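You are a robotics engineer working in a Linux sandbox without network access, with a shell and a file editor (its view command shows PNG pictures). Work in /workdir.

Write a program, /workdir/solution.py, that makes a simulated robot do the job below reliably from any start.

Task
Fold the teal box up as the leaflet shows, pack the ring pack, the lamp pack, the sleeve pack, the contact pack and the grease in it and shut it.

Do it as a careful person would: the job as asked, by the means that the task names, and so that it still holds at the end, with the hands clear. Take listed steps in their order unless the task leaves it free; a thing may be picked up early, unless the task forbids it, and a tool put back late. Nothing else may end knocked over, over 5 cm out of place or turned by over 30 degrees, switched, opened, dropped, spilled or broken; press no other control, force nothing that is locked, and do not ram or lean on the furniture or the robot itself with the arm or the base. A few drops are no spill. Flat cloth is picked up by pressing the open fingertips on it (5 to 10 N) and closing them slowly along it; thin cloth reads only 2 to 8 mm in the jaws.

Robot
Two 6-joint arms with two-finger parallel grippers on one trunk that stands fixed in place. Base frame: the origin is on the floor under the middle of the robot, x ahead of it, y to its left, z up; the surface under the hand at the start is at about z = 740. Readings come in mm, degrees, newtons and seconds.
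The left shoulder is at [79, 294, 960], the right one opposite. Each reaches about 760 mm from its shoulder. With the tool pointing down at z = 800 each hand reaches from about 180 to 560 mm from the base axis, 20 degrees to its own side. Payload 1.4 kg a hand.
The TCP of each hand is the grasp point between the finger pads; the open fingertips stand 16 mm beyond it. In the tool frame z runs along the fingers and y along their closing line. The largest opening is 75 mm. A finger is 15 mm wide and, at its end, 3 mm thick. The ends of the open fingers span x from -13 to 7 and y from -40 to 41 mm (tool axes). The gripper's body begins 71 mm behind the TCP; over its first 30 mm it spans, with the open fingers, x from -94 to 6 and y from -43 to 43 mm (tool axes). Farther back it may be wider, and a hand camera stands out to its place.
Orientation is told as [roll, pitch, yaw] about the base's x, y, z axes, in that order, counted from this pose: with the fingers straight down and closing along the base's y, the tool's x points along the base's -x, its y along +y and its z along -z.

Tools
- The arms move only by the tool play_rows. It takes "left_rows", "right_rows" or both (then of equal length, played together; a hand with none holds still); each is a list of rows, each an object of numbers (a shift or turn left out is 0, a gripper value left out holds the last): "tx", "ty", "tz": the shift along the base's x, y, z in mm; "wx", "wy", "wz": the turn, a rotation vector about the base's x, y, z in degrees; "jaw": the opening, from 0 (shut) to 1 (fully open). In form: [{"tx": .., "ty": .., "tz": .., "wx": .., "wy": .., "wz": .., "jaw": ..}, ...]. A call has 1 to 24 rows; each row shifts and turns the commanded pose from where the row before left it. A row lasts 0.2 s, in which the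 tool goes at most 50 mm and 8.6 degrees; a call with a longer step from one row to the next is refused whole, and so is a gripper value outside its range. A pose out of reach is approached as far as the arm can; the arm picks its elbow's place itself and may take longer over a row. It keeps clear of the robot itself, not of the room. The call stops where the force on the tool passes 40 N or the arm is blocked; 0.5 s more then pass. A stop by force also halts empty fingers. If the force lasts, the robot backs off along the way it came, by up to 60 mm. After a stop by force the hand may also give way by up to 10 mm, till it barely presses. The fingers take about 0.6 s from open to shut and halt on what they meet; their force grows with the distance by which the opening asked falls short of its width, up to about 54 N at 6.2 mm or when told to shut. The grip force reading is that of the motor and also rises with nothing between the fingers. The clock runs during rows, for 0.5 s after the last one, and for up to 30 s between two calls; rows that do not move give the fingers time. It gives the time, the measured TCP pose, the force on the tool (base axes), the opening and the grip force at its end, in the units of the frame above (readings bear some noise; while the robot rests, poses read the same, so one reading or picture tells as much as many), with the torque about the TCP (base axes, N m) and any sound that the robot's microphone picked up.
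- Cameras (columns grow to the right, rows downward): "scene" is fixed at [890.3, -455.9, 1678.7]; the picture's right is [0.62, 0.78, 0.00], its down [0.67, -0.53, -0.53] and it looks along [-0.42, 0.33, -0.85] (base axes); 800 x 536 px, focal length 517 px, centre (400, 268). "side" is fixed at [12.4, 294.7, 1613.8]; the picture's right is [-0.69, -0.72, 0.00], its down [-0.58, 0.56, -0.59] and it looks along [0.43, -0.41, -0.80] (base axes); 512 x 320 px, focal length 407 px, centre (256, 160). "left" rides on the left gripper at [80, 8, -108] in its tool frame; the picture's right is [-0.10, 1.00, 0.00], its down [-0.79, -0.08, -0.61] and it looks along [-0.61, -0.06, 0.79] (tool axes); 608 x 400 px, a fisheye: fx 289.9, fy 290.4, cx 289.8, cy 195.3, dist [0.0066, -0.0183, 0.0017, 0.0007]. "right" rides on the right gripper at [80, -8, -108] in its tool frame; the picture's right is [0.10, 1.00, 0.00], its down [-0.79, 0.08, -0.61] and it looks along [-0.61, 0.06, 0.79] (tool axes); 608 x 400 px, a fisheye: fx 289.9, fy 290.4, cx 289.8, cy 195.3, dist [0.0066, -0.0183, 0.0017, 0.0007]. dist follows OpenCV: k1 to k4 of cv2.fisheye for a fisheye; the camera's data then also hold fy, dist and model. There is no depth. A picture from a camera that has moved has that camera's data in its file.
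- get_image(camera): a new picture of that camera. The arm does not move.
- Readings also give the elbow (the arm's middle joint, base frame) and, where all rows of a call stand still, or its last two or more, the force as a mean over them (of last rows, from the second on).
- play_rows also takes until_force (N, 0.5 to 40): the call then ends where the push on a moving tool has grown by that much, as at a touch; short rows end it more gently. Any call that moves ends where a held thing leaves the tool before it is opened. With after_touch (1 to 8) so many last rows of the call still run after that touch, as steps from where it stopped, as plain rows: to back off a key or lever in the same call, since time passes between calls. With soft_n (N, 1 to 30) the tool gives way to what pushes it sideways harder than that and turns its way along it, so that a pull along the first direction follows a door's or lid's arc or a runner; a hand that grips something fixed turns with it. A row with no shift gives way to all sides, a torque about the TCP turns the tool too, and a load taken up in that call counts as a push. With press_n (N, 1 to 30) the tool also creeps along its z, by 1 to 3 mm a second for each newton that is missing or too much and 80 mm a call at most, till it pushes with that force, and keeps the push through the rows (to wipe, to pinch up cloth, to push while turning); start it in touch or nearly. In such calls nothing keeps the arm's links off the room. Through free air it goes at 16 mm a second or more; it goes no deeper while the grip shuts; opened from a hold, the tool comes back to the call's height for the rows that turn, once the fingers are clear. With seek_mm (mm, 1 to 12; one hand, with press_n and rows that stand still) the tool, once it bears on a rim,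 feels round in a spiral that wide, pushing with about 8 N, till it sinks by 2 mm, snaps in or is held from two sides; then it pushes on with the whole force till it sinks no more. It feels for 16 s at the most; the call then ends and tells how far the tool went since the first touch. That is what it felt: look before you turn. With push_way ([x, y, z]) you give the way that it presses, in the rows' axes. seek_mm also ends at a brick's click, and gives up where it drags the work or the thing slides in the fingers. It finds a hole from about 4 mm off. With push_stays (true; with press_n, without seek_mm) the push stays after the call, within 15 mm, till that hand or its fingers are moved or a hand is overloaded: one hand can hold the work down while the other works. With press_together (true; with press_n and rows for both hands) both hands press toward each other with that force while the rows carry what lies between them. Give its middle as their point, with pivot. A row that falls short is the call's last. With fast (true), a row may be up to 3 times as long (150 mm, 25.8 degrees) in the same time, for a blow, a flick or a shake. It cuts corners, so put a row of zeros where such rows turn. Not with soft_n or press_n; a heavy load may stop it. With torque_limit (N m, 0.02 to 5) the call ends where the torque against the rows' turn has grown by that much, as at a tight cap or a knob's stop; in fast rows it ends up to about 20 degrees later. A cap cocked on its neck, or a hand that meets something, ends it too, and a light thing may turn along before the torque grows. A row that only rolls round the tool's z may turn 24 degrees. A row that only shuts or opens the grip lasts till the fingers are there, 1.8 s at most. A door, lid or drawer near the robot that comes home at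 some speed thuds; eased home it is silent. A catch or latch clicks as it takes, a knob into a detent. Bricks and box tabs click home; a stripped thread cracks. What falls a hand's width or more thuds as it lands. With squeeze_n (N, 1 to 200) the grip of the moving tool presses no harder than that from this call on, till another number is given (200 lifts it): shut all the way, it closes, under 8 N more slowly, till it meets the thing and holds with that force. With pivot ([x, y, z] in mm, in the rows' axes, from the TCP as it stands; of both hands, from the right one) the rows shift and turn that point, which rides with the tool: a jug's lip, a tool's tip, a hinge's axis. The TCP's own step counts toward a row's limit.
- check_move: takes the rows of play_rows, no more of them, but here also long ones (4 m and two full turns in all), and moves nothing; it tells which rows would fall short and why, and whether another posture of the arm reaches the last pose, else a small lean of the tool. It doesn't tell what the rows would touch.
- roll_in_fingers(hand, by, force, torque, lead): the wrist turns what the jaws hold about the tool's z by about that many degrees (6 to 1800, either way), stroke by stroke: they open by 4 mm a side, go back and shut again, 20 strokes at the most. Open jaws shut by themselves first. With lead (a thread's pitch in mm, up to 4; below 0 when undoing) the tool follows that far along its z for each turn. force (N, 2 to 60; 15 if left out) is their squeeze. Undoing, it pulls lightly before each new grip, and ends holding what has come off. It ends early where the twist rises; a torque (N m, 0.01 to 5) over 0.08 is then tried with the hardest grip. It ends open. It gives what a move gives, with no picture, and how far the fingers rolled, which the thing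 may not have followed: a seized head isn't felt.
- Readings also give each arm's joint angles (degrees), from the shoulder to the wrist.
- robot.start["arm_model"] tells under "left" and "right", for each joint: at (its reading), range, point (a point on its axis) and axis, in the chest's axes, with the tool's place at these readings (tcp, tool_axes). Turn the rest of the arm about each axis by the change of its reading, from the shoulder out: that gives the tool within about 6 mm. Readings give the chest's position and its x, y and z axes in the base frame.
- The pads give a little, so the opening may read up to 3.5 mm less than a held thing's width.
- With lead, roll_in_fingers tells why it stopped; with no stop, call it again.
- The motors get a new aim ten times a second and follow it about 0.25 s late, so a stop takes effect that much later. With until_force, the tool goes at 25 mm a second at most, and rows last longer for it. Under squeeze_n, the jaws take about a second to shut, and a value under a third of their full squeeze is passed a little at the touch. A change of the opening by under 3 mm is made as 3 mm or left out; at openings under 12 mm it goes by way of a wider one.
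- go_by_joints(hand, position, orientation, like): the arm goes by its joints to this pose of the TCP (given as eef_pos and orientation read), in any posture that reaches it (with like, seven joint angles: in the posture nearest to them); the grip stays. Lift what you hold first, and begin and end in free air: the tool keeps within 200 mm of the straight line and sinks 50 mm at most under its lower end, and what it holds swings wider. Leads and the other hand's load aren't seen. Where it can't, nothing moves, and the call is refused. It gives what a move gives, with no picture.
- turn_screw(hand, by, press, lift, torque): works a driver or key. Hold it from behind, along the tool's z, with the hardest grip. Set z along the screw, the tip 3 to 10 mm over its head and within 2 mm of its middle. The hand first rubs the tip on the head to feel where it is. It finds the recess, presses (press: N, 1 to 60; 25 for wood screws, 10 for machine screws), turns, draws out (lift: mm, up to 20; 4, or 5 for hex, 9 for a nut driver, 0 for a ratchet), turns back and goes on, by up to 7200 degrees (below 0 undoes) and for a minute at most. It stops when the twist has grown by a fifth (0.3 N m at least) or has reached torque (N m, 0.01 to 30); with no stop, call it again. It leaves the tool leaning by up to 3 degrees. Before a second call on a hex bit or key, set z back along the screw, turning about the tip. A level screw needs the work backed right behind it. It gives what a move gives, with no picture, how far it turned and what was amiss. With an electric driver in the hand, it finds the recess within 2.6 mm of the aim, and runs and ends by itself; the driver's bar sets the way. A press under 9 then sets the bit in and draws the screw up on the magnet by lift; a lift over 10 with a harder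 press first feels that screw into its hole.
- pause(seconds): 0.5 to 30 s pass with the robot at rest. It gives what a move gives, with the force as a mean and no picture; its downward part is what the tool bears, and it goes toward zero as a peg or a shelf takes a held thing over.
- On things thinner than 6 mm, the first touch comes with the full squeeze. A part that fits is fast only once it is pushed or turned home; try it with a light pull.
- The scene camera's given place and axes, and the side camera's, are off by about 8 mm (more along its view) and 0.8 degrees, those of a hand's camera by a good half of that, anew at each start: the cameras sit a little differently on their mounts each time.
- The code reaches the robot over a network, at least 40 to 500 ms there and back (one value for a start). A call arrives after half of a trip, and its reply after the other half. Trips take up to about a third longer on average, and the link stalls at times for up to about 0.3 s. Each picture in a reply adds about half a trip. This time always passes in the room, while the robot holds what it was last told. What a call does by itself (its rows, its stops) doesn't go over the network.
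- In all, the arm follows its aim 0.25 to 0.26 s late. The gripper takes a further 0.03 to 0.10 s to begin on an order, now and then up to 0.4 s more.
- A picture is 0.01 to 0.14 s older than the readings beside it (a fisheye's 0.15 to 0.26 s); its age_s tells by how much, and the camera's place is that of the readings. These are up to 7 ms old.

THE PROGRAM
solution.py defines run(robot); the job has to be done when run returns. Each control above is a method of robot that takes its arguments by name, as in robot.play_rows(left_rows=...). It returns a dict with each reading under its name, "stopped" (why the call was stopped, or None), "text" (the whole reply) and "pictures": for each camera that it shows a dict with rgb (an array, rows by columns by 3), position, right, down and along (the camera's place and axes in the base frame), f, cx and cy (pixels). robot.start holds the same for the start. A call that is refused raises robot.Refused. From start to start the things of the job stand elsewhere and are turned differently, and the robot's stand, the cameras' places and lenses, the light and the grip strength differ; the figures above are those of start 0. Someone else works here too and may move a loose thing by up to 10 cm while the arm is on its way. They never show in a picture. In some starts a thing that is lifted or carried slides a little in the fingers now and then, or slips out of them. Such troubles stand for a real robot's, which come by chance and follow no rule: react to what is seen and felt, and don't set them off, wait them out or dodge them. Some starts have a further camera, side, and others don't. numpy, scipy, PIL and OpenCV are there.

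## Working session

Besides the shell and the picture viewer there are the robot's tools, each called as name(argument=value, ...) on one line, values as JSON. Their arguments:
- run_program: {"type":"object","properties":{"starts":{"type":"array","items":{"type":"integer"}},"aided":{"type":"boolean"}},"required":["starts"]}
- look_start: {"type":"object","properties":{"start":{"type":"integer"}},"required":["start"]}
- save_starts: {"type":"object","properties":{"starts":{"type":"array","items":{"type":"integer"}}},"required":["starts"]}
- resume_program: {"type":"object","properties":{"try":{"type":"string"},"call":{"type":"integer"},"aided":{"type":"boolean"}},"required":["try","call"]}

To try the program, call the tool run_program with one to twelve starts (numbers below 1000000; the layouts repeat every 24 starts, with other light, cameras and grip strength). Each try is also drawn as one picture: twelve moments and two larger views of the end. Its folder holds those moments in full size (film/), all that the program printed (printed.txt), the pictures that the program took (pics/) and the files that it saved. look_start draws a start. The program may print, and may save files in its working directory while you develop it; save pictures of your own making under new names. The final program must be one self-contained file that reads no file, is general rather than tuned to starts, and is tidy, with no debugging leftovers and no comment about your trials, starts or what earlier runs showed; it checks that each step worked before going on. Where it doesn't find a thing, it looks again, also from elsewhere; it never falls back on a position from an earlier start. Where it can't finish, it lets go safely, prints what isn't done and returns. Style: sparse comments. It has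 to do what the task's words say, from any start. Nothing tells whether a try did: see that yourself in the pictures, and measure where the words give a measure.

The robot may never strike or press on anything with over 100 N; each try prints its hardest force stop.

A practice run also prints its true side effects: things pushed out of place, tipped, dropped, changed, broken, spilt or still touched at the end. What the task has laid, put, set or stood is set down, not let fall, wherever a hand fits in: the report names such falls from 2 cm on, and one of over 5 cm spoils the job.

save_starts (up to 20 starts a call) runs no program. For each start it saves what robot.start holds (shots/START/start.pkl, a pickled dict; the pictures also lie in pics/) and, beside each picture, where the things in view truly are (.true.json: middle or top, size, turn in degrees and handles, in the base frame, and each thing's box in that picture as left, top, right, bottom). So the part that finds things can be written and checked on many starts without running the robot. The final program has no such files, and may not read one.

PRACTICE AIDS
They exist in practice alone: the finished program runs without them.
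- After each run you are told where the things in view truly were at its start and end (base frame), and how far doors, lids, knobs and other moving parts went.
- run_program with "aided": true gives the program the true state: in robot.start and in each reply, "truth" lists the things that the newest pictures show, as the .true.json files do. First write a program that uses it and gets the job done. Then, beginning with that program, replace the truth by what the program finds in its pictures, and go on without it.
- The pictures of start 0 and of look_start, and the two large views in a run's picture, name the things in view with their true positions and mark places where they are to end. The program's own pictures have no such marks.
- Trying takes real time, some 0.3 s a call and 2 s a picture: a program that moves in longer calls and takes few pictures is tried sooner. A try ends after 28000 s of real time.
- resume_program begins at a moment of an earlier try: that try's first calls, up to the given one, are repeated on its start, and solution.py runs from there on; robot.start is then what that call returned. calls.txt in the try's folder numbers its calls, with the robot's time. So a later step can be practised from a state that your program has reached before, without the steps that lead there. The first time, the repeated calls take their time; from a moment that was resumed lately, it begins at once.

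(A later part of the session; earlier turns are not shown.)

```bash
cd /workdir; cat src/f_fold.py
```

```text
# ---------------------------------------------------------------- folding

GRIP_X = 30   # where along the front wall the left hand works


def ear_way(s, splay, ramp, side, ear, jaw=None):
    """The left hand on a front ear, with the blank's front end raised to a ramp."""
    T, S = turn(X, -ramp), turn(Y, -s * side) @ turn(X, -ear)
    p = vec(0, 139, 1.5) + T @ (vec(s * 101.5, -222, 0) + S @ vec(s * 33, -39, 0))
    return Way(p, T @ S @ turn(Z, -s * splay) @ np.array([-s * X, s * Z, Y]).T, jaw, at=TIP)


def side_way(angle, press=0):
    S = turn(Y, 90 - angle)
    return Way(vec(101.5, 35, 1.5) + S @ Z * 28, S @ astride(0, -90, 0, -20), force=-Z * press, at=TIP)


def rolling_way(front, inner, r, roll, pitch, jaw, push):
    """The left hand's inner finger on the inner wall, r from its crease."""
    def along(a):
        return turn(X, -a) @ -Y

    normal = along(front + inner + 90)
    p = vec(GRIP_X, -86.8, 1.5) + along(front) * 52.9 + along(front + min(inner, 90)) * 6.8 + along(front + inner) * r
    return Way(p - normal * 1.5, astride(270, -90, roll, pitch), jaw, normal * push, finger(-1, jaw))


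def hooking_way(front, roll, pitch, jaw):
    """The left hand's outer finger under the front wall."""
    p = vec(GRIP_X, -86.8, 1.5) + turn(X, -front) @ vec(0, -38, -2)
    return Way(p, astride(270, -90, roll, pitch), jaw, turn(X, -front) @ Z * 2.5, finger(1, jaw))


def wall_way(x, pitch, z=26):
    return Way(vec(x, -83.3, z), astride(270, -90, 0, pitch), at=TIP)


def tipped(way, roll, nose):
    """The waypoint, carried along as the tray is tipped on its side's edge and on its front edge."""
    T, O = turn(Y, roll) @ turn(X, nose), vec(103 * np.sign(roll), -88, 0)
    return Way(O + T @ (way.point - O), T @ way.R, way.jaw, way.force, way.at)


def lid_way(back, lid, tilt, along, x, off=5, force=None):
    """The right hand's fingertips on the lid's outside."""
    p = vec(0, 86.4, 1.5) + turn(X, back) @ Y * 52.8 + turn(X, back + lid) @ vec(x, along, -off)
    return Way(p, astride(np.interp(lid, (12, 54), (15, 55)), 90, -tilt, 0), force=force, at=TIP)


class Folder(Goods):
    # -------- the flat blank

    def purchase(self, h, spots, shift, spin):
        """Where a fingertip takes the blank, and the share of the way that it goes before it creeps off the card."""
        def rate(p):
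            creep = (turn(Z, spin) @ p + shift - p)[:2] * .33 + 1e-6
            share = min(1, *((np.where(creep > 0, (86, 290), (-86, -186)) - p[:2]) / creep))
            return share - max(self.radial(h, p)[1] - 600, 0) / 60 - np.linalg.norm(p[:2] - spots[0]) / 500, share, p

        return max((rate(vec(*spot, CARD)) for spot in spots), key=lambda rated: rated[0])[1:]

    def bring(self, x, y, yaw, slack=16):
        """Slides the blank under the fingertips of both hands."""
        for attempt in range(8):
            shift, spin = self.offset(x, y, yaw)
            if np.linalg.norm(shift) < slack + attempt and abs(spin) < (slack + attempt) / 3:
                return
            pull, twirl = shift * 1.3 + unit(shift) * 3, spin * 1.55 + np.sign(spin)
            takes = {"left": self.purchase("left", list(itertools.product((70, 35, 0, -35), (-170, -145, -120))), pull, twirl),
                     "right": self.purchase("right", list(itertools.product((-50, 0, 50), (130, 180, 230))), pull, twirl)}
            share = min(take[0] for take in takes.values())
            n = int((np.linalg.norm(pull) / 24 + abs(twirl) / 6) * share) + 2
            paths = {h: [turn(Z, twirl * k) @ p + pull * k for k in np.linspace(0, share, n + 1)] for h, (_, p) in takes.items()}
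            self.rise(*HANDS)
            self.fly(**{h: [Way(P[0] + Z * 90, self.lean(h, P[0]), 0, at=TIP)] for h, P in paths.items()})
            self.go(**{h: landing(P[0]) + [Way(P[0], force=-Z * 9)]
                       + [Way(b, self.lean(h, b), force=unit(b - a) * 5 - Z * 9) for a, b in zip(P, P[1:])]
                       + [Way(force=-Z * 9), Way(), Way(P[-1] + Z * 25), Way(P[-1] + Z * 100)] for h, P in paths.items()})
            self.put(*self.world(shift * share)[:2], self.state[BOX][2] + spin * share)
            self.look("right", 0, 160, 16 + np.linalg.norm(shift) / 6 + abs(spin) / 2)
            self.look("left", 0, -120, 0)
        raise Trouble("the blank could not be slid into place")

    def crack(self, s):
        """One fingertip holds the side down while the other takes its front ear up a little."""
        edge = vec(124 * s, -152.5, -1.5)

        def posture(body, roll, pitch, jaw, press, y):
            return Way(vec(edge[0], y, 0), astride(270, body, roll, pitch), None, -Z * press, finger(np.sign(body), jaw))

        body, low = self.easiest("right", lambda body, pitch: [posture(body, -8, pitch, 75, 0, -71), posture(body, 15, pitch, 70, 18, -58)],
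                                 lambda body, pitch: abs(pitch) * .3 + (body > 0), (90, -90), range(-24, 25, 4))
        top, high = self.easiest("right", lambda top, pitch: [posture(body, top, pitch, 55, 11, -63)],
                                 lambda top, pitch: abs(pitch - low) * .1 + (50 - top) * .4, (50, 42), range(-16, 17, 4))
        inner = np.sign(body)

        def way(roll, span, jaw, press):
            R = astride(270, body, roll, np.interp(roll, (15, top), (low, high)))
            return Way(pin, R, jaw, (Y * .1 - Z) * press, finger(inner, span))

        self.fly(right=[Way(edge + Z * 95, astride(270, body, -8, low), 75, at=finger(-inner, 75))])
        self.go(right=landing(edge) + [Way(edge + Y * k, force=Y * 2 - Z * 2.5) for k in (0, 6, 12)])
        self.urge("right", Way(edge + Y * 10, force=Y * 2 - Z * 2.5), Y, 9, 2, 30)
        pin = self.tip("right", finger(inner, 75)) * [1, 1, 0] + Z * 3
        self.go(right=[way(-4, 75, 75, 6), way(-4, 75, 75, 20)], step=25)
        self.go(right=[way(-4, 72, 0, 20)] * 5, squeeze_n=8)
        span, roll = self.opening("right"), -4
        if span > 45:
            with contextlib.suppress(Trouble):
                self.go(right=[way(roll := a, np.interp(a, (-4, top), (span, span - 14)), 0, np.interp(a, (15, top), (20, 11)))
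                               for a in np.linspace(-4, top, 10)[1:]])
        self.go(right=[way(roll, w, 75, 3) for w in np.linspace(self.opening("right"), 75, 4)[1:]]
                + [Way(pin + Z * 25), Way(pin + Z * 110, way(15, 0, 0, 0).R)], squeeze_n=200)
        self.measure("right", END[s] + " front ear", 15, 12, 90 * s, -70, 8)

    def twist(self, s):
        """The left hand takes the ear by its faces, lifts the blank's front end and turns the side up."""
        ear = END[s] + " front ear"
        place = max(BENCH[0], np.polyval(self.edge, -70) + 170) if s > 0 else BENCH[0], *BENCH[1:]
        self.bring(*place, 8)
        for _ in range(5):
            if self.angles[ear] < 12:
                self.bring(*place, 14)
                self.park("left")
                self.rise("right")
                self.crack(s)
        if self.angles[ear] < 8:
            raise Trouble(f"the {ear} stays flat")
        self.hold("right", vec(0, 200, 3), 24)
        self.look("left", 60 * s, -110)
        # Left bent inward, the ear would dig into the front wall when the side is laid over.
        flex = 125 if s > 0 else 20
        turns = [(22 * k, 0, 30 * (1 - k)) for k in (.3, .6, 1)] + [
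            (22, a, min(abs(a - flex) * .8 - 22, 0)) for a in (*range(5, 126, 15), 125, 105, 85)]
        splay, = self.easiest("left", lambda splay: [ear_way(s, splay, *at) for at in [(0, 0, 30)] + turns[2::2] + turns[11:12]],
                              lambda splay: abs(splay - 4) / 5, range(-8, 21, 4))
        grip = ear_way(s, splay, 0, 0, 30, 34)
        self.fly(left=[Way(grip.point + vec(0, -60, 60), grip.R, 34, at=TIP)])
        self.go(left=[Way(grip.point + vec(0, -58, 22)), Way(grip.point + vec(0, -42, 8))], step=12)
        self.trim("left")
        self.go(left=[Way(grip.point + vec(0, -30, 3)), grip], step=10)
        self.expect(ear, 10, 12)
        self.pinch("left", ear)
        self.go(left=[ear_way(s, splay, *at) for at in turns], step=30)
        rest = ear_way(s, splay, 22, 65, 0)
        self.go(left=[rest] + [Way(jaw=22)] * 3 + [backed(rest, 35, 22), Way(backed(rest, 35, 22).point + Z * 50)])
        self.expect(ear, 0, 12)
        self.measure("left", END[s] + " side", 60, 25, 60 * s, -60, 8)

    def lay(self, name, along, press, dwell):
        """The right hand lays a standing flap right over, so that it springs back to upright."""
        O, out = crease(name)
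        O, e = O + Y * along, heading(out)
        start = O + e * 45 + Z * 30
        body, roll, pitch = self.easiest(
            "right", lambda *how: [Way(p, astride(out, *how), at=TIP) for p in (start, start + Z * 60, O - e * 50)],
            lambda body, roll, pitch: (abs(roll + 10) + abs(pitch)) / 10, (90, -90), range(-30, 31, 10), range(-30, 31, 10))
        self.fly(right=[Way(start + Z * 65, astride(out, body, roll, pitch), 0, at=TIP)])
        self.go(right=[Way(start), Way(O + e * 15 + Z * 30)], step=15)
        extra = self.urge("right", Way(O - e * 15 + Z * 30, force=-e * 2.5 - Z), -e, 0, 3, 30)
        extra = self.urge("right", Way(O - e * 28 + Z * 21, force=-e * 3 - Z * 3), -e, extra, 3, 30)
        self.go(right=[Way(O - e * (29 + extra * k) + Z * z, force=-e * f - Z * 5) for z, k, f in ((15, .8, 2.2), (10, .6, 1.4), (6, .4, .7))]
                + [Way(force=-Z * press)] * dwell, step=6)
        self.go(right=[Way(O + e * x + Z * z) for x, z in ((-20, 25), (10, 38), (35, 50), (35, 100))], step=20)

    def set_side(self, s):
        self.bring(*BENCH)
        self.hold("left", vec(0, -170, 3), 24)
        self.look("right", 60 * s, 40)
        self.lay(END[s] + " side", 0, 10, 8)
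        self.expect(END[s] + " front ear", 0, 10)
        self.measure("right", END[s] + " side", 80, 20, 60 * s, 40, 8)

    def sweep(self, h, s, t, first, last):
        """Shut fingertips, low on the ear, swing it round the side's end."""
        O = vec(s * 101.5, t * 83, 16)

        def point(a, off):
            return O + turn(Z, s * t * a) @ vec(s * off, t * 39, 0)

        def slant(a, p):
            toward = 180 + t * 90 + s * t * np.interp(a, (0, 170), (-15, 25))
            return self.easiest(h, lambda body, tilt: [Way(p, tool(body, tilt, body), at=TIP)],
                                lambda body, tilt: abs(body - toward) * .12 + abs(tilt - 40) * .2,
                                range(110 + t * 90, 251 + t * 90, 10), (26, 33, 40, 46))

        start, ends = point(first, 34), (first, 90, last)
        slants = np.array([slant(first, start), slant(90, point(90, 5)), slant(last, point(last, 5))])
        ways = []
        for a in (*range(first, last - 5, 15), last):
            body, tilt = (np.interp(a, ends, column) for column in slants.T)
            ways.append(Way(point(a, 5), tool(body, tilt, body), force=unit(point(a, 0) - point(a, 5)) * np.interp(a, (130, 174), (1.5, 3))))
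        self.fly(**{h: [Way(start + Z * 80, ways[0].R, 0, at=TIP)]})
        self.go(**{h: [Way(start + Z * 10), Way(start)] + ways + [Way(force=ways[-1].force)] * 4}, step=20)
        back = [Way(way.point, way.R) for way in ways[-2:0:-2]]
        self.go(**{h: back + [Way(start, ways[0].R), Way(start + Z * 85)]}, step=25)

    def fold_ear(self, s, t):
        h = "right" if t > 0 else "left"
        self.bring(*BENCH)
        if t > 0:
            self.hold("left", vec(0, -170, 3), 24)
        else:
            self.hold("right", vec(0, 62, 3), 24, tool(200, 24, 235))
        name = END[s] + (" back ear" if t > 0 else " front ear")
        # Swept farther, the ear would push its side outward, and it would no longer spring against the front wall.
        self.sweep(h, s, t, 0, 136 if (s, t) == (1, -1) else 112)
        self.measure(h, name, 65, 30, 60 * s, 110 * t, 6)

    def roll_front(self):
        """The right hand keeps the near side upright while the left rolls the front wall over the ears."""
        self.bring(*BENCH)
        self.rise(*HANDS)
        self.look("right", 40, 40)
        front, hooked = self.angles["front"], self.angles["rim"] + self.angles["inner"] > 40
        grip, at = side_way(80), finger(1, 75 * hooked)
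        self.fly(right=[backed(grip, 75, 45)], left=[Way(vec(GRIP_X, -250, 110), astride(270, -90, -56, 0), 75 * hooked, at=at)])
        self.go(right=[grip], left=[Way(vec(GRIP_X, -240, 45))], step=20)
        self.pinch("right", "near side")
        if front < 25:
            O, T = vec(-60, 330, 0), rotvec(unit(vec(-1, -.3, 0)) * 4.5)
            self.go(right=[Way(O + T @ (grip.point - O), T @ grip.R)], step=8)
        y = -135 if hooked else -180
        self.go(left=[Way(vec(GRIP_X, y - 35, 12)), Way(vec(GRIP_X, y, 10))], step=15)
        # Leaning out, the side holds its ear high enough for the front wall to push it in.
        self.go(right=[grip, side_way(72, 16)], left=[Way(vec(GRIP_X, y + 2, 20))], step=8)
        for name, angle in (("front", 50), ("rim", 40), ("inner", 40)):
            self.expect(name, angle, 35)
        if hooked:
            first = [hooking_way(*row) for row in ((35, -56, 0, 75), (50, -54, -2, 75), (62, -48, -5, 75), (74, -42, -10, 75))]
            then = [hooking_way(*row) for row in ((84, -36, -16, 75), (92, -32, -22, 75), (92, -30, -24, 56), (92, -15, -24, 56))]
        else:
            first = [rolling_way(front, inner, 33, roll, pitch, 0, 1.5) for front, inner, roll, pitch in (
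                (20, 8, -56, 0), (30, 8, -52, 0), (40, 8, -48, 0), (50, 10, -44, -2), (62, 12, -40, -5), (74, 14, -34, -8))]
            then = [rolling_way(*row) for row in (
                (87, 18, 36, -28, -11, 15, 2), (90, 32, 36, -24, -14, 30, 3), (90, 46, 38, -21, -16, 45, 3.5),
                (90, 60, 40, -18, -20, 54, 4), (90, 75, 42, -15, -24, 56, 5))]
        self.go(left=first, step=15)
        # Leaning in, it would stand in the rim's way.
        self.go(right=[side_way(90, 16)] * 2, step=8)
        self.go(left=then, step=15)
        self.turn_inner_wall_down(90 if hooked else 74)
        with contextlib.suppress(Trouble):
            self.go(right=[Way(), Way(), Way(jaw=35), Way(), Way(), Way(vec(101, 58, 40), astride(0, -90, 0, -27)),
                           Way(vec(101, 70, 66), astride(-7, -90, 0, -27)), Way(vec(110, 92, 110), astride(-15, -90, 0, -24))], step=25)
        self.park("right")

    def turn_inner_wall_down(self, inner):
        """Goes by how far the finger has sunk. Easing off frees an ear that has got under the wall."""
        def way(inner, push):
            return rolling_way(90, inner, 40, np.interp(inner, (75, 140), (-15, -5)), -24, 15 + 40 * np.sin(np.radians(inner)), push)

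        for push in range(5, 14):
            self.go(left=[way(inner + more, push) for more in (7, 14, 21, 28, 28)], step=10)
            if self.tip("left", finger(1, self.opening("left")))[1] < -119:
                raise Trouble("the front wall fell back")
            sunk = 56 - self.tip("left", self.want["left"].at)[2]
            inner = 90 + np.degrees(np.arcsin(np.clip(sunk / 40, -.4, .9)))
            if inner > 110:
                break
            self.go(left=[way(inner - 15, 0), Way()], step=10)
        else:
            raise Trouble("the inner wall sticks")
        self.urge("left", Way(vec(GRIP_X, -78, 8), astride(270, -90, -4, -24), 34, -Z * 3, TIP), -Z, 0, 4, 25)
        self.go(left=[Way(vec(GRIP_X, -83, 8), jaw=0, force=-Z * 2)] * 5, squeeze_n=200)

    def press_tabs(self, x, pitch, z):
        """Pinching the double wall lightly, the left hand leans along it till the gripper's rail bears on the rim."""
        self.go(left=[Way(jaw=0)] * 2, squeeze_n=8)
        self.go(left=[wall_way(x + (42 - x) * k, pitch + (20 - pitch) * k, z + (23 - z) * k * k) for k in np.linspace(0, 1, 7)[1:]])
        for press in (18, 28, 35, 41):
            if press < 30 or self.clicks < 2:
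                self.go(left=[Way(force=-Z * press, at=vec(-88, 0, -72))] * 5, step=8)
        self.go(left=[Way(force=self.axes.T @ self.want["left"].force)] * 24)
        self.go(left=[Way(at=TIP), Way()] + [Way(jaw=75)] * 4 + [Way(vec(GRIP_X, -83, 110))], step=15, squeeze_n=200)
        self.holding.clear()

    def lock_front(self):
        if self.angles["front"] > 10:
            for name in ("front", "rim", "inner"):
                self.expect(name, 65, 30)
            self.look("left", 0, 50)
        upright = self.angles["front"] > 78
        if upright:
            self.take_wall()
        else:
            self.roll_front()
        if not 6 < self.opening("left") < 13:
            raise Trouble("the inner wall is not down")
        self.slide(self.grip(), 405, -85, 205)
        self.press_tabs(*((35, -15, 26) if upright else (GRIP_X, -24, 9)))
        for name, angle in (("front", 90), ("rim", 80), ("inner", 100), *((f"{end} {part}", 90) for end in END.values() for part in ("side", "front ear"))):
            self.expect(name, angle, 2 if self.clicks else 35)
        self.look("left", 0, -60, 12)

    # -------- the tray

    def take_wall(self):
        """The left hand grips the front wall, unless it does already."""
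        if self.holding.get("left") != "wall":
            self.look("left", 0, -60)
            grip = wall_way(*self.easiest("left", lambda *how: [wall_way(*how), backed(wall_way(*how), 75, 44)],
                                          lambda x, pitch: abs(x - 25) / 10 + abs(pitch + 12) / 4, (25, 45), (-12, -20, -27)))
            self.fly(left=[backed(grip, 80, 44)])
            self.go(left=[grip], step=20)
            self.pinch("left", "front wall")
            self.holding["left"] = "wall"
        return self.grip()

    def grip(self):
        return Way(self.local(self.want["left"].point), self.axes.T @ self.want["left"].R, at=TIP)

    def leave_wall(self):
        self.go(left=[Way(jaw=40)] * 3 + [Way(self.tip("left") + Z * 85)])
        del self.holding["left"]

    def slide(self, grip, x, y, yaw):
        shift, spin = self.offset(x, y, yaw)
        n = int(np.linalg.norm(shift) / 25 + abs(spin) / 5) + 2
        ways = [Way(turn(Z, spin * k) @ grip.point + shift * k + Z * 3, turn(Z, spin * k) @ grip.R, at=TIP)
                for k in np.linspace(0, 1, n)[1:]]
        self.go(left=ways + [Way(ways[-1].point - Z * 3)], step=25)
        self.put(x, y, yaw)

    def move_tray(self, x, y, yaw):
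        """Slides the tray by its front wall and keeps hold of it."""
        for _ in range(3):
            shift, spin = self.offset(x, y, yaw)
            if np.linalg.norm(shift) < 14 and abs(spin) < 5:
                break
            grip = self.take_wall()
            self.slide(grip, x, y, yaw)
            if np.linalg.norm(grip.R[:, 2] - wall_way(25, -12).R[:, 2]) > .1:
                self.leave_wall()
            self.look("right", 0, 170, 12)
        return self.take_wall()

    def bend(self, name, place, first, last, pitch, most):
        """With the tray tipped so that the lid is in the air, the right hand turns one of its flaps up."""
        grip = self.move_tray(*place)
        O, out = crease(name)

        def face(angle, r=22, sag=0):
            u = turn(heading(out - 90), angle) @ heading(out)
            return Way(O + u * r - Z * sag, astride(out, 90, angle - 90, pitch), at=TIP)

        def attitude(k):
            return vec(*first) * (1 - k) + vec(*last) * k

        self.go(left=[tipped(grip, *attitude(0) * k) for k in (.25, .5, .75, 1)], step=20)
        start = Way(tipped(face(0, 30, 8), *first).point, tipped(face(38), *first).R, at=TIP)
        self.fly(right=[backed(start, 60, 64)])
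        self.go(right=[backed(start, 30, 64), start], step=20)
        self.go(right=[Way(jaw=0)] * 2 + [tipped(face(38, sag=8), *first)] * 4, squeeze_n=200)
        self.expect(name, 30, 30)
        if self.opening("right") > 1.2:
            shares, rest = np.linspace(0, 1, (most - 38) // 7 + 1)[1:], .56 * most
            self.go(right=[tipped(face(38 + (most - 38) * k, sag=8 * (1 - k)), *attitude(k)) for k in shares],
                    left=[tipped(grip, *attitude(k)) for k in shares])
            self.go(right=[tipped(face(a), *last) for a in np.linspace(most, rest, 10)[1:]] + [Way(jaw=30)] * 3
                    + [tipped(face(rest, 67), *last)])
            self.go(right=[Way(self.tip("right") + Z * 40)])
            self.go(left=[tipped(grip, *attitude(1) * k) for k in (.6, .3, 0)], step=20)
            self.expect(name, rest, 25)
        else:
            self.go(right=[Way(jaw=50)] * 2 + [backed(start, 70, 50)])
            self.go(left=[tipped(grip, *attitude(0) * k) for k in (.75, .5, .25, 0)], step=20)
        self.look("right", O[0] * .6, min(O[1], 260), 10)

    def set_back_ears(self):
        """With the sides locked, the back ears can be swept far enough to stay clear of the back wall."""
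        self.move_tray(*CREASING)
        self.go(left=[Way(force=-Z * 10)])
        for s in (-1, 1):
            self.sweep("right", s, 1, 45, 174)
            self.expect(END[s] + " back ear", 92, 6)
        self.go(left=[Way()])

    def set_wings(self):
        self.move_tray(*CREASING)
        self.park("right")
        self.leave_wall()
        p = vec(45, 25, 3)
        a = self.radial("left", p)[0]
        tilt, = self.easiest("left", lambda tilt: [Way(p + Z * up, tool(a, tilt, a), at=TIP) for up in (0, 95)],
                             lambda tilt: tilt / 2, range(6, 31, 4))
        self.hold("left", p, 28, tool(a, tilt, a))
        for s in (-1, 1):
            name = END[s] + " wing"
            if self.angles[name] <= 84:
                self.look("right", 0, 240, 6)
                self.lay(name, -5, 9, 12)
                self.expect(name, 85, 25)
        self.park("right")
        self.look("left", 40, 130, 8)

    def slip_under_lid(self, p, grip=None):
        """The right hand comes down beside the lid and reaches under it. Given a grip, the left tips the tray for that."""
        beside = p + heading(15) * 65
        self.fly(right=[Way(beside + Z * 120, astride(15, 90, -52, 0), 0, at=TIP)])
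        if grip:
            self.go(left=[tipped(grip, 0, nose) for nose in (4, 8, 12, 16, 19)], step=15)
        self.go(right=[Way(beside + Z * 8), Way(p)], step=20)

    def raise_back(self):
        grip, p = self.move_tray(*PACKING), vec(62, 220, 16)
        self.slip_under_lid(p, grip)
        self.go(left=[tipped(grip, 0, nose) for nose in (14, 8, 4, 0)] + [Way(force=-Z * 6)], right=[Way(p + Z * 25)], step=10)
        self.expect("back", 35, 25)
        self.expect("lid", 3, 8)
        self.go(right=[lid_way(back, back / 7, 52, 75, 55) for back in (25, 40, 55, 70, 82)]
                + [lid_way(90, 20, 52, 75, 55, force=-Y * 1.5)] + [Way(force=-Y * 1.5)] * 16, step=20)
        self.go(right=[lid_way(back, lid, 52, 100, 55, 22) for back, lid in ((75, 10), (55, 5), (42, 0))] + [Way(vec(150, 270, 150))],
                left=[Way()], step=20)
        self.park("right")
        self.leave_wall()
        self.look("left", 0, 20, 14)

    def shut(self):
        """The left hand stops the tray, then tucks the flap in while the right brings the lid down."""
        self.tucked = False
        self.look("left", 0, -40)
        nail = vec(-6, 0, 16)
        self.fly(left=[Way(vec(10, -125, 120), tool(90, 52, 90), 70, at=nail)])
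        self.go(left=[Way(vec(10, -110, 46)), Way(vec(10, -88, 46))], step=15)
        self.slip_under_lid(vec(62, 230, 25))
        self.expect("back", 60, 30)
        self.expect("lid", 50, 35)
        self.go(right=[lid_way(back, back / 7, 52, along, x) for back, along, x in ((28, 100, 55), (42, 105, 55), (56, 115, 45), (70, 125, 35))], step=20)
        self.go(right=[lid_way(82, 12, 50, 130, 25), lid_way(88, 24, 46, 130, 15)], left=[Way(force=Y)], step=20)
        self.go(right=[lid_way(88, 36, 42, 125, 12, 3), lid_way(88, 48, 38, 115, 12, 3)], step=15)
        self.go(left=[Way(vec(10, -130, 50)), Way(vec(10, -125, 75), tool(90, 40, 90))], step=20)
        self.tucked = self.tuck(63) or self.tuck(63, True) or self.tuck(59, True)
        if self.tucked:
            self.go(right=[Way(force=-Z * 12)] * 20, step=10)
            self.go(right=[Way(), Way(self.tip("right") + Z * 10), Way(self.tip("right") + Z * 110)], step=15)
        else:
            self.go(right=[lid_way(*row) for row in ((90, 66, 34, 95, 12, 10), (88, 48, 38, 115, 12, 12), (80, 36, 46, 130, 15, 16),
                                                     (60, 28, 52, 115, 45, 22), (35, 20, 52, 100, 55, 30))]
                    + [Way(vec(150, 270, 150))], step=20)
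        self.park("right")
        for name, angle in (("back", 35), ("lid", 30), ("flap", 65)):
            self.expect(name, *((90, 15) if self.tucked else (angle, 25)))
        self.look("left", 0, 0, 14)

    def tuck(self, lid, from_above=False):
        """With the lid at that angle, the left hand turns the flap in. A flap left outside keeps the lid from going down."""
        self.go(right=[lid_way(90, 56, 36, 105, 12, 2, -Z)], step=10)
        if from_above:
            self.go(left=[Way(vec(10, -135, 142))], step=20)
        extra = self.urge("right", lid_way(90, lid, 34, 95, 12, 2, -Z * 1.5), -Z, 0, 2)
        self.go(left=[Way(vec(10, -100, 130)), Way(vec(10, -96, 96))] * from_above + [Way(vec(10, -90, 76))], step=10)
        self.urge("left", Way(vec(10, -68, 76), force=Y * 2), Y, 0, 2)
        self.urge("right", lid_way(90, 79, 32, 95, 12, 2, -Z * 2.5), -Z, extra, 2, 14)
        self.go(left=[Way(vec(10, -100, 80)), Way(vec(10, -140, 100))], step=15)
        self.go(right=[lid_way(90, 90, 30, 95, 12, 1.5, -Z * 5)], step=8)
        return self.tip("right")[2] < 59

    def is_shut(self):
        """The lid went all the way down, it still lies there, and none of the goods shows."""
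        if not self.tucked or self.angles["back"] + self.angles["lid"] < 166:
            return False
        self.fly(left=self.above("left", vec(0, 0, 0)))
        view = self.view("left")
        return not any(self.in_tray(x, y) for name in GOODS for _, x, y, _ in view.spot(name, self.camera(view), TABLE + CARD))
```

```bash
cd /workdir; cat src/c_vision.py; cat dev/build.py
```

```text
# ---------------------------------------------------------------- pictures

def sample(image, uv):
    return ndimage.map_coordinates(image, [uv[..., 1], uv[..., 0]], order=1, mode="nearest")


class View:
    """A picture, sorted into card and background. A camera's pose is (place, axes as columns)."""

    def __init__(self, picture, hand=None, arm=None):
        self.picture, self.hand = picture, hand
        self.pose = vec(*picture["position"]), np.array([picture[k] for k in ("right", "down", "along")], float).T
        if hand:
            self.q = arm.q
            p, R = arm.fk(arm.q)
            self.mount = (self.pose[0] - p) @ R, R.T @ self.pose[1]
        self.rgb = cv2.GaussianBlur(picture["rgb"].astype(np.float32), (0, 0), .8)
        self.hue, self.sat, self.val = cv2.split(cv2.cvtColor(self.rgb, cv2.COLOR_RGB2HSV))
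        beige = (self.hue > 15) & (self.hue < 80) & (self.sat > .04) & (self.sat < .5)
        bright = self.val[beige & (self.val > 90)]
        self.light = np.median(bright) if bright.size else 150
        self.ground = beige & (self.val > .38 * self.light)
        self.teal = (abs(self.hue - 180) < 19) & (self.sat > .33) & (self.val > .1 * self.light)
        self.vote = (self.teal * 1.0 - self.ground)[::2, ::2].astype(np.float32)

    def project(self, P, pose):
        c, k = (P - pose[0]) @ pose[1], self.picture
        if k.get("model") == "fisheye":
            r = np.hypot(c[..., 0], c[..., 1]) + 1e-9
            angle = np.arctan2(r, c[..., 2])
            scale = angle * np.polyval([*k["dist"][::-1], 1], np.minimum(angle, 1.4) ** 2) / r
        else:
            scale = 1 / np.maximum(c[..., 2], 20)
        return c[..., :2] * scale[..., None] * (k["f"], k.get("fy", k["f"])) + (k["cx"], k["cy"])

    def onto(self, uv, pose, z):
        """Where the pixel's ray meets a level plane."""
        k = self.picture
        xy = (uv - (k["cx"], k["cy"])) / (k["f"], k.get("fy", k["f"]))
        r = np.hypot(*xy) + 1e-9
        ray = pose[1] @ np.r_[xy, r / np.tan(r) if k.get("model") == "fisheye" else 1]
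        return pose[0] + ray * (z - pose[0][2]) / min(ray[2], -.02)

    def inside(self, uv, margin=2):
        return ((uv > margin) & (uv < np.array(self.val.shape[::-1]) - 1 - margin)).all(-1)

    def edges(self):
        """Points where card borders on background, with the outward normals."""
        mask = self.teal.astype(np.uint8)
        loops = [c[:, 0] for c in cv2.findContours(mask, cv2.RETR_LIST, cv2.CHAIN_APPROX_NONE)[0] if len(c) > 40]
        uv = np.concatenate(loops + [np.zeros((1, 2))]).astype(float)
        gy, gx = np.gradient(cv2.GaussianBlur(mask.astype(np.float32), (0, 0), 1.5))
        normal = -np.stack([sample(gx, uv), sample(gy, uv)], 1)
        normal /= np.linalg.norm(normal, axis=1)[:, None] + 1e-9
        steps = np.arange(-3.5, 3.6, .5)
        red = sample(self.rgb[..., 0], uv[:, None] + normal[:, None] * steps[:, None])
        rise = np.clip((red - red[:, :1]) / np.maximum(red[:, -1:] - red[:, :1], 1), 0, 1)
        good = (red[:, -1] > red[:, 0] + 15) & (sample(self.ground * 1.0, uv + 4 * normal) > .5) & self.inside(uv, 4)
        offset = 3.5 - (rise[:, 1:] + rise[:, :-1]).sum(1) / 4
        return (uv + normal * offset[:, None])[good], normal[good]

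    def cover(self, uv, shrink=1):
        mask = np.zeros(self.teal[::shrink, ::shrink].shape, np.uint8)
        corners = np.round(uv * 4 / shrink).astype(np.int32)
        for ring in BLANK.rings:
            cv2.fillPoly(mask, [corners[ring]], 1, shift=2)
        return mask

    def overlap(self, P, pose):
        return float(self.vote.ravel() @ self.cover(self.project(P, pose), 2).ravel())

    def outline(self, P, R, pose):
        """The blank's silhouette: indices of its points, their places on the card's face and outward normals."""
        uv = self.project(P, pose)
        along = uv[BLANK.after] - uv[BLANK.before]
        normal = along[:, ::-1] * (1, -1) / (np.linalg.norm(along, axis=1)[:, None] + 1e-9)
        mask = self.cover(uv)
        ahead, behind = (sample(mask, uv + normal * d) > 0 for d in (2.5, -2.5))
        index = np.flatnonzero((ahead != behind) & self.inside(uv, 5))
        normal = normal[index] * np.where(ahead[index], -1, 1)[:, None]
        half = R[BLANK.panel[index], :, 2] * CARD / 2
        outward = np.sign(((self.project(P[index] + half, pose) - uv[index]) * normal).sum(1))
        return index, P[index] + half * outward[:, None], normal

    def spot(self, name, pose, z):
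        """Places (misfit, x, y, yaw) where one of the goods may lie at height z."""
        length, width, height, hue, _ = GOODS[name]
        off = abs(wrap(self.hue - hue))
        mask = (off < 17) & (self.sat > (.58 if name == "lamp pack" else .36)) & (self.val > .16 * self.light)
        mask = cv2.medianBlur(mask.astype(np.uint8), 3)
        count, labels, stats, _ = cv2.connectedComponentsWithStats(cv2.dilate(mask, np.ones((7, 7), np.uint8)))
        ways = np.array([heading(a)[:2] for a in range(0, 360, 15)])
        if length == width:
            body = np.array([heading(a) * width / 2 + Z * h for a in range(0, 360, 15) for h in (height - 6, height)])
        else:
            body = np.array([(x * length, y * width, h) for x in (-.5, .5) for y in (-.5, .5) for h in (1, height)])
        found = []
        for k in np.argsort(-stats[1:, 4])[:4] + 1:
            uv = np.argwhere((labels == k) & (mask > 0))[:, ::-1]
            middle = self.onto(uv.mean(0), pose, z + height * .8)
            scale = np.linalg.norm(middle - pose[0]) / self.picture["f"]
            if not .12 < len(uv) * scale ** 2 / (length * width) < 2:
                continue
            reach = (uv @ ways.T).max(0) + 1

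            def misfit(x):
                P = body @ turn(Z, x[2]).T + (x[0], x[1], z)
                return ((self.project(P, pose) @ ways.T).max(0) - reach) * scale

            fits = [least_squares(misfit, (*middle[:2], yaw), loss="soft_l1", max_nfev=12)
                    for yaw in ((0,) if length == width else (0, 60, 120))]
            best = min(fits, key=lambda f: f.cost)
            found.append((float(np.sqrt(np.mean(best.fun ** 2))), *best.x))
        return sorted(found)


# ---------------------------------------------------------------- keeping track

ARM_DOUBT = [.4, .7, .7, 4, 1.3, 2.8, 3, 3, 3, 4, 3, 4, .4, .4, .4]
FINGERTIPS = np.array([(6, -39.3, 13), (6, 39.3, 13)])
SLOT = {"left": slice(0, 15), "right": slice(15, 30)}
BOX, SHAKE, LIFT, BENDS = slice(30, 33), slice(33, 39), slice(39, 42), slice(42, None)


class Eyes(Motion):
    """Fits the blank's outline to each picture. One Kalman filter holds both arms' errors and the box's place."""

    def __init__(self, robot):
        super().__init__(robot)
        self.state = np.zeros(33)
        self.cov = np.diag(np.square(ARM_DOUBT * 2 + [300, 300, 90]))
        self.angles = dict.fromkeys(NAMES, 0.0)
        self.doubt = dict.fromkeys(NAMES, .7)

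    def view(self, h):
        return View(self.call("get_image", camera=h)["pictures"][h], h, self.arms[h])

    def camera(self, view, state=None):
        state = self.state if state is None else state
        if not view.hand:
            return view.pose
        errors = state[SLOT[view.hand]]
        p, R = self.arms[view.hand].true_pose(view.q, errors)
        return p + R @ (view.mount[0] + errors[9:12]), R @ rotvec(errors[12:]) @ view.mount[1]

    def put(self, x, y, yaw):
        self.state[BOX] = x, y, yaw
        self.origin, self.axes = vec(x, y, TABLE), turn(Z, yaw)

    def believe(self, state, cov):
        self.state, self.cov = state, cov
        self.put(*state[BOX])
        for h, arm in self.arms.items():
            arm.errors = state[SLOT[h]].copy()

    def unsure(self, mm):
        self.cov[BOX, BOX] += np.diag([mm, mm, mm / 2.5]) ** 2

    def expect(self, name, angle, doubt):
        self.angles[name], self.doubt[name] = angle, doubt

    @staticmethod
    def folded(x):
        z, roll, pitch = x[LIFT]
        return BLANK.fold(vec(x[30], x[31], TABLE + z), turn(Z, x[32]) @ rotvec(vec(roll, pitch, 0)), x[BENDS])

    def search(self, view, x, spread):
        """Moves and folds the blank, one number at a time, till it covers what is teal."""
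        pose, x, start = self.camera(view, x), x.copy(), x.copy()
        free = [k for k in range(30, len(x)) if (k < 33 and spread[k] > 1) or (k >= 42 and spread[k] > 9)]

        def score(x):
            return view.overlap(self.folded(x)[0], pose) - 6 * np.sum(((x - start)[free] / spread[free]) ** 2)

        best = score(x)
        for share in (1, .5, .25):
            for _ in range(8):
                before = best
                for k in free:
                    for step in np.array((1, -1) if k < 33 else (1, -1, 2, -2)) * share * min(spread[k], 12 if k == 32 else 40):
                        trial = x.copy()
                        trial[k] += step
                        if (value := score(trial)) > best:
                            best, x = value, trial
                if best == before:
                    break
        return x, best

    def fit(self, view, rough=False):
        """Takes in one picture. False, and nothing is changed, if the outline doesn't fit."""
        shake = [.8] * 3 + [.2] * 3 if view.hand else [9] * 3 + [.9] * 3
        lift = [.3, .1, .1] if max(self.angles.values()) < 40 else [1.5, .8, .8]
        prior = np.r_[self.state, np.zeros(9), [self.angles[n] for n in NAMES]]
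        spread = np.r_[np.sqrt(np.diag(self.cov)), shake, lift, [self.doubt[n] for n in NAMES]]
        weight = np.diag(spread ** -2.0)
        weight[:33, :33] = np.linalg.inv(self.cov)
        x = self.search(view, prior, spread)[0]
        uv, normal = view.edges()
        if len(uv) < 60:
            return False
        tree = cKDTree(np.c_[uv, normal * 12])
        twist = np.zeros((6, len(x)))
        twist[:, SHAKE] = np.eye(6)
        for turn_no, scale in enumerate((30, 20, 14, 10) * bool(rough) + (8, 6, 5, 4, 3, 2, 2, 1.5, 1.5, 1.2)):
            place, axes = self.camera(view, x)
            if view.hand and turn_no % 5 == 0:
                for k in range(len(x))[SLOT[view.hand]]:
                    p, R = self.camera(view, x + .2 * (np.arange(len(x)) == k))
                    twist[:, k] = np.r_[p - place, logrot(R @ axes.T)] / .2
            pose = place + x[SHAKE][:3], rotvec(x[SHAKE][3:]) @ axes
            P, R, pivots = self.folded(x)
            index, P, n = view.outline(P, R, pose)
            at = view.project(P, pose)
            apart, nearest = tree.query(np.c_[at, n * 12])
            miss = ((at - uv[nearest]) * n).sum(1)
            trust = (apart < 3 * scale + 4) / (1 + (miss / scale) ** 2) ** 2
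            g = np.stack([((view.project(P + e * .1, pose) - at) * n).sum(1) / .1 for e in (X, Y, Z)], 1)
            lever = np.radians(np.cross(P - vec(x[30], x[31], TABLE), g))
            J = -np.c_[g, np.radians(np.cross(P - pose[0], g))] @ twist
            J[:, BOX], J[:, LIFT] = np.c_[g[:, :2], lever[:, 2]], np.c_[g[:, 2], (lever @ R[0])[:, :2]]
            hinge = np.einsum("kij,kj->ki", R, BLANK.axis)
            J[:, BENDS] = np.radians(np.cross(P, g) @ hinge.T - g @ np.cross(hinge, pivots).T) * BLANK.carries[BLANK.panel[index]]
            J[:, BENDS.start] = 0
            w = trust / max(.7, scale / 3) ** 2 / max(1, trust.sum() / 50)
            H = weight + J.T @ (J * w[:, None])
            x = x - np.linalg.solve(H, J.T @ (w * miss) + weight @ (x - prior))
        outside, inside = (sample(view.vote, (at + n * d) / 2) for d in (5, -5))
        matched = (apart < 7) & (abs(miss) < 2.5)
        against = ~matched & ((outside > .5) | (inside < -.5))
        if matched.sum() < 25 or against.sum() > .6 * matched.sum():
            return False
        cov = np.linalg.inv(H)
        self.believe(x[:33], cov[:33, :33])
        for name, angle, variance in zip(NAMES, x[BENDS], np.diag(cov)[BENDS]):
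            self.expect(name, angle, min(self.doubt[name], 3 * np.sqrt(variance) + 2))
        return True

    def sight_fingertips(self, views):
        """The open fingertips in a hand's own pictures tell how its camera sits."""
        view, seen = views[0], []
        brightest = np.max([v.val / v.light for v in views], 0)
        for uv in view.project(FINGERTIPS, view.mount):
            window = uv + np.stack(np.meshgrid(np.arange(-24, 24, .25), np.arange(-24, 30, .25)), -1)
            labels = ndimage.label(sample(brightest, window) < .3)[0]
            dark = window[labels == np.bincount(labels[-1], minlength=2)[1:].argmax() + 1]
            if not len(dark):
                return
            seen.append(dark[dark[:, 1] < dark[:, 1].min() + 3].mean(0))

        def misfit(state):
            errors = state[SLOT[view.hand]]
            return (view.project(FINGERTIPS, (view.mount[0] + errors[9:12], rotvec(errors[12:]) @ view.mount[1])) - seen).ravel()

        miss = misfit(self.state)
        J = np.transpose([misfit(self.state + step * .1) - miss for step in np.eye(33)]) / .1
        weight = np.linalg.inv(J @ self.cov @ J.T + .5 * np.eye(4))
        if miss @ weight @ miss < 30:
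            gain = self.cov @ J.T @ weight
            self.believe(self.state - gain @ miss, self.cov - gain @ J @ self.cov)

    def discover(self, view):
        """Looks for the flat blank anywhere in the picture."""
        count, _, stats, middles = cv2.connectedComponentsWithStats(view.teal.astype(np.uint8))
        if count < 2:
            return False
        middle = view.onto(middles[1 + np.argmax(stats[1:, 4])], self.camera(view), TABLE)
        x, spread = np.r_[self.state, np.zeros(9 + len(NAMES))], np.zeros(42 + len(NAMES))
        spread[BOX] = 40
        tries = []
        for yaw in range(0, 360, 30):
            x[BOX] = *(middle - 70 * heading(yaw + 90))[:2], yaw
            tries.append(self.search(view, x, spread))
        self.put(*max(tries, key=lambda t: t[1])[0][BOX])
        return self.fit(view, rough=True)
"""dev: exec the src parts into one namespace and add logging"""
import glob,os,re,sys,pickle,time,inspect
def source(parts=None):
    return '\n\n'.join(open(f).read() for f in sorted(glob.glob('/workdir/src/[a-z]_*.py')) if parts is None or os.path.basename(f)[0] in parts)
TN={'right front ear':('RFe','near front ear'),'left front ear':('LFe','far front ear'),'right back ear':('RBe','near back ear'),'left back ear':('LBe','far back ear'),'right side':('R','near side'),'left side':('L','far side'),'front wall':('F','front'),'wall top':('T','rim'),'inner wall':('I','inner'),'back wall':('B','back'),'lid':('Lid','lid'),'right lid wing':('Rw','near wing'),'left lid wing':('Lw','far wing'),'lid flap':('Flap','flap')}
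SH={v[1]:v[0] for v in TN.values()}
SKIP=('play','go','fly','call','urge','shut_jaws','pinch','view','<lambda>','<genexpr>','<listcomp>')
def logged(Base,ns,HELP=False,RESUME=None,UNTIL=None,LIMIT=150,FAULTS={}):
    import numpy as np
    np.set_printoptions(precision=1,suppress=True,linewidth=200)
    wrap=ns['wrap']; BOX=ns['BOX']
    class G(Base):
        def __init__(s,robot):
            sys.stdout=open('out.txt','w',buffering=1); s.no=int(re.search(r'start(\d+)',os.getcwd()).group(1)); s.T={}; s.n=0; s.pics=[]; s.seen=[]; s.states={}; s.old={}; s.stepno=0; s.t0=time.time(); s.npic=0; s.skip=0
            if RESUME:
                run,s.skip=RESUME; s.robot=robot
                d=pickle.loads(pickle.load(open(glob.glob(f'/workdir/runs/{run}_*/states.pkl')[0] if len(run)==3 else f'/workdir/runs/{run}/states.pkl','rb'))[s.skip])
                s.want={h:ns['Way']() for h in ns['HANDS']}; s.arms={h:ns['Arm'](h) for h in ns['HANDS']}
                for h,w in d.pop('want').items(): s.want[h].__dict__.update(w)
                for h,m in d.pop('arms').items(): s.arms[h].__dict__.update(m)
                s.__dict__.update(d); s.stepno=0
            else: super().__init__(robot)
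        def survey(s):
            if not s.skip:
                super().survey()
                print('edge',s.edge,'goods',{n[:2]:s.gerr(n) for n in s.goods}); pickle.dump((s.bare,s.tall,s.goods,s.edge),open('map.pkl','wb')); s.save()
        def gerr(s,n):
            if n not in s.T: return s.goods[n].round()
            t=s.T[n]; return np.r_[s.goods[n][:2]-t['centre'][:2],wrap(2*(s.goods[n][2]-t['yaw']))/2*(n!='grease')].round().astype(int)
        def find(s,name,views,*a,**k):
            r=super().find(name,views,*a,**k)
            if len(views)==1: print('  find',name,(s.goods[name].round(),s.gerr(name)) if r else 'NONE')
            return r
        def persist(s,what,*a,**k):
            s.stepno+=1
            if s.stepno<s.skip: return
            s.states[s.stepno]=pickle.dumps(dict({k:v for k,v in s.__dict__.items() if k not in('robot','pics','states','read','want','arms','skip','t0','npic')},want={h:w.__dict__ for h,w in s.want.items()},arms={h:m.__dict__ for h,m in s.arms.items()},read={k:v for k,v in s.read.items() if k!='pictures'}))
            s.save()
            if UNTIL and (s.stepno>=UNTIL if isinstance(UNTIL,int) else UNTIL in what) or os.path.exists('stop'): raise StopIteration
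            print(f"== {s.stepno} {what} after #{s.n} real {(time.time()-s.t0)/60:.0f}")
            return super().persist(what,*a,**k)
        def fault(s,name):
            f=s.__dict__.setdefault('faults',list(FAULTS.get(s.no,())))
            if name in f: f.remove(name); print('FAULT',name); return True
        def roll_front(s):
            super().roll_front()
            if s.fault('spring'): raise ns['Trouble']('injected')
        def urge(s,h,way,u,*a):
            if h=='left' and 'shut' in s.doing and s.fault('tuck'): return
            return super().urge(h,way,u,*a)
        def trim(s,h):
            if 'packing' in s.doing and sys._getframe(1).f_code.co_name=='carry_to' and s.fault('carry'): raise ns['Trouble']('injected')
            return super().trim(h)
        def take(s,r):
            if 'truth' in r: s.seen=[t['name'] for t in r['truth']]
            for t in r.get('truth',[]): s.T[t['name']]=t
            return super().take(r)
        def true_angles(s): return {TN[n[9:]][1]:t['now'] for n,t in s.T.items() if n[9:] in TN and 'now' in t and n in s.seen}
        def fit(s,view,rough=False):
            pre=pickle.dumps((s.state,s.cov,s.angles,s.doubt)); s.quality=(0,0)
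            ok=super().fit(view,rough); b=s.T.get('teal box'); A=s.true_angles()
            s.pics.append(dict(pic={k:v for k,v in view.picture.items() if k!='rgb'},png=ns['cv2'].imencode('.png',view.picture['rgb'])[1],hand=view.hand,q=getattr(view,'q',None),pre=pre,rough=rough,n=s.n,box=b and (*b['centre'][:2],b['yaw']),A=A,T={n:s.T[n] for n in ns['GOODS'] if n in s.T}))
            o=f"  fit {view.hand} {'ok' if ok else 'BAD'} {s.quality[0]}/{s.quality[1]}"
            if b:
                e=np.r_[s.state[BOX][:2]-b['centre'][:2],wrap(s.state[32]-b['yaw'])]; bad={n:a for n,a in A.items() if abs(s.angles[n]-a)>7}
                o+=f" e{e} "+' '.join(f"{SH[n]}:{s.angles[n]:.0f}/{a:.0f}" for n,a in bad.items())
                if HELP and s.stepno:
                    if not ok or np.hypot(*e[:2])>12 or abs(e[2])>3:
                        o+=' HELPED'; s.state,s.cov,_,_=pickle.loads(pre); s.cov[30:,:]=0; s.cov[:,30:]=0; s.cov[BOX,BOX]=np.diag([9,9,1.]); s.put(*b['centre'][:2],b['yaw']); ok=True
                        for h,m in s.arms.items(): m.errors=s.state[ns['SLOT'][h]].copy()
                    s.angles.update(bad)
            else: o+=f" {s.state[BOX]} "+' '.join(f"{SH[n]}:{a:.0f}" for n,a in s.angles.items() if n!='base' and abs(a-s.old.get(n,0))>5); s.old.update(s.angles)
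            print(re.sub(r' +',' ',o).replace('[ ','[')); return ok
        def call(s,name,**a):
            if os.path.exists('halt') or time.time()-s.t0>LIMIT*60: raise StopIteration
            r=super().call(name,**a); s.n+=1
            if name=='get_image': return r
            r['text']=re.sub(r'stops so far.*','',r['text'])
            ex=[l[:110] for l in r['text'].split('\n') if l and not re.match(r'(time|left_|right_|chest|left joints|right joints|stopped|taken)',l)]
            hs=[h for h in s.arms if h+'_rows' in a]
            f=sys._getframe(1)
            while f.f_code.co_name in SKIP: f=f.f_back
            o=f"#{s.n} {f.f_code.co_name} t={s.read['time']:.0f} {'STOP '+r['stopped'][:70] if r.get('stopped') else ''} {ex or ''}"
            for h in hs:
                w=s.want[h]; t=s.tip(h,w.at); o+=f" {h[0]}{t.round().astype(int)} e{(t-s.local(w.point)).round().astype(int)} F{(s.read[h+'_ft_force']@s.axes).round().astype(int)} o{s.read[h+'_opening']:.0f}/{s.read[h+'_finger_force']:.0f}"
            b=s.T.get('teal box')
            if b:
                d=f"{b['centre'][0]:.0f},{b['centre'][1]:.0f},{b['yaw']%360:.0f}"+(f" t{b['tilt']} z{b['centre'][2]:.0f}" if b['tilt'] or b['centre'][2]>742 else '')
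                o+=' | '+(d if d!=s.old.get('box') else '')+' '; s.old['box']=d
                now={SH[n]:round(v) for n,v in s.true_angles().items()}
                now.update({n[:2]:'{:.0f},{:.0f},{:.0f}'.format(*s.T[n]['centre'])+(f"t{s.T[n]['tilt']}" if s.T[n]['tilt'] else '') for n in ns['GOODS'] if n in s.T})
                o+=' '.join(f"{k}={v}" for k,v in now.items() if v!=s.old.get(k,0)); s.old.update(now)
            print(re.sub(r' +',' ',o).replace('[ ','['),flush=True)
            return r
        def save(s): pickle.dump(s.pics,open('pics.pkl','wb')); pickle.dump(s.states,open('states.pkl','wb'))
        def work(s):
            try: super().work(); print('DONE real',(time.time()-s.t0)/60)
            except StopIteration: print('HALTED')
            except ns['Trouble']: raise
            except Exception: import traceback; traceback.print_exc(file=sys.stdout)
            finally: s.save()
    return G
def make(**k):
    """writes a dev solution.py: frozen source + logging"""
    open('/workdir/solution.py','w').write(source().replace("        if matched.sum() < 25","        self.quality = matched.sum(), against.sum()\n        if matched.sum() < 25")+f"\n\nimport sys; sys.path.insert(0,'/workdir/dev'); import build; Job=build.logged(Job,globals(),**{k!r})\n")
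if __name__=='__main__':
    if sys.argv[1:]==['final']: open('/workdir/solution.py','w').write(source())
    else: make(**eval('dict('+','.join(sys.argv[1:])+')'))
```

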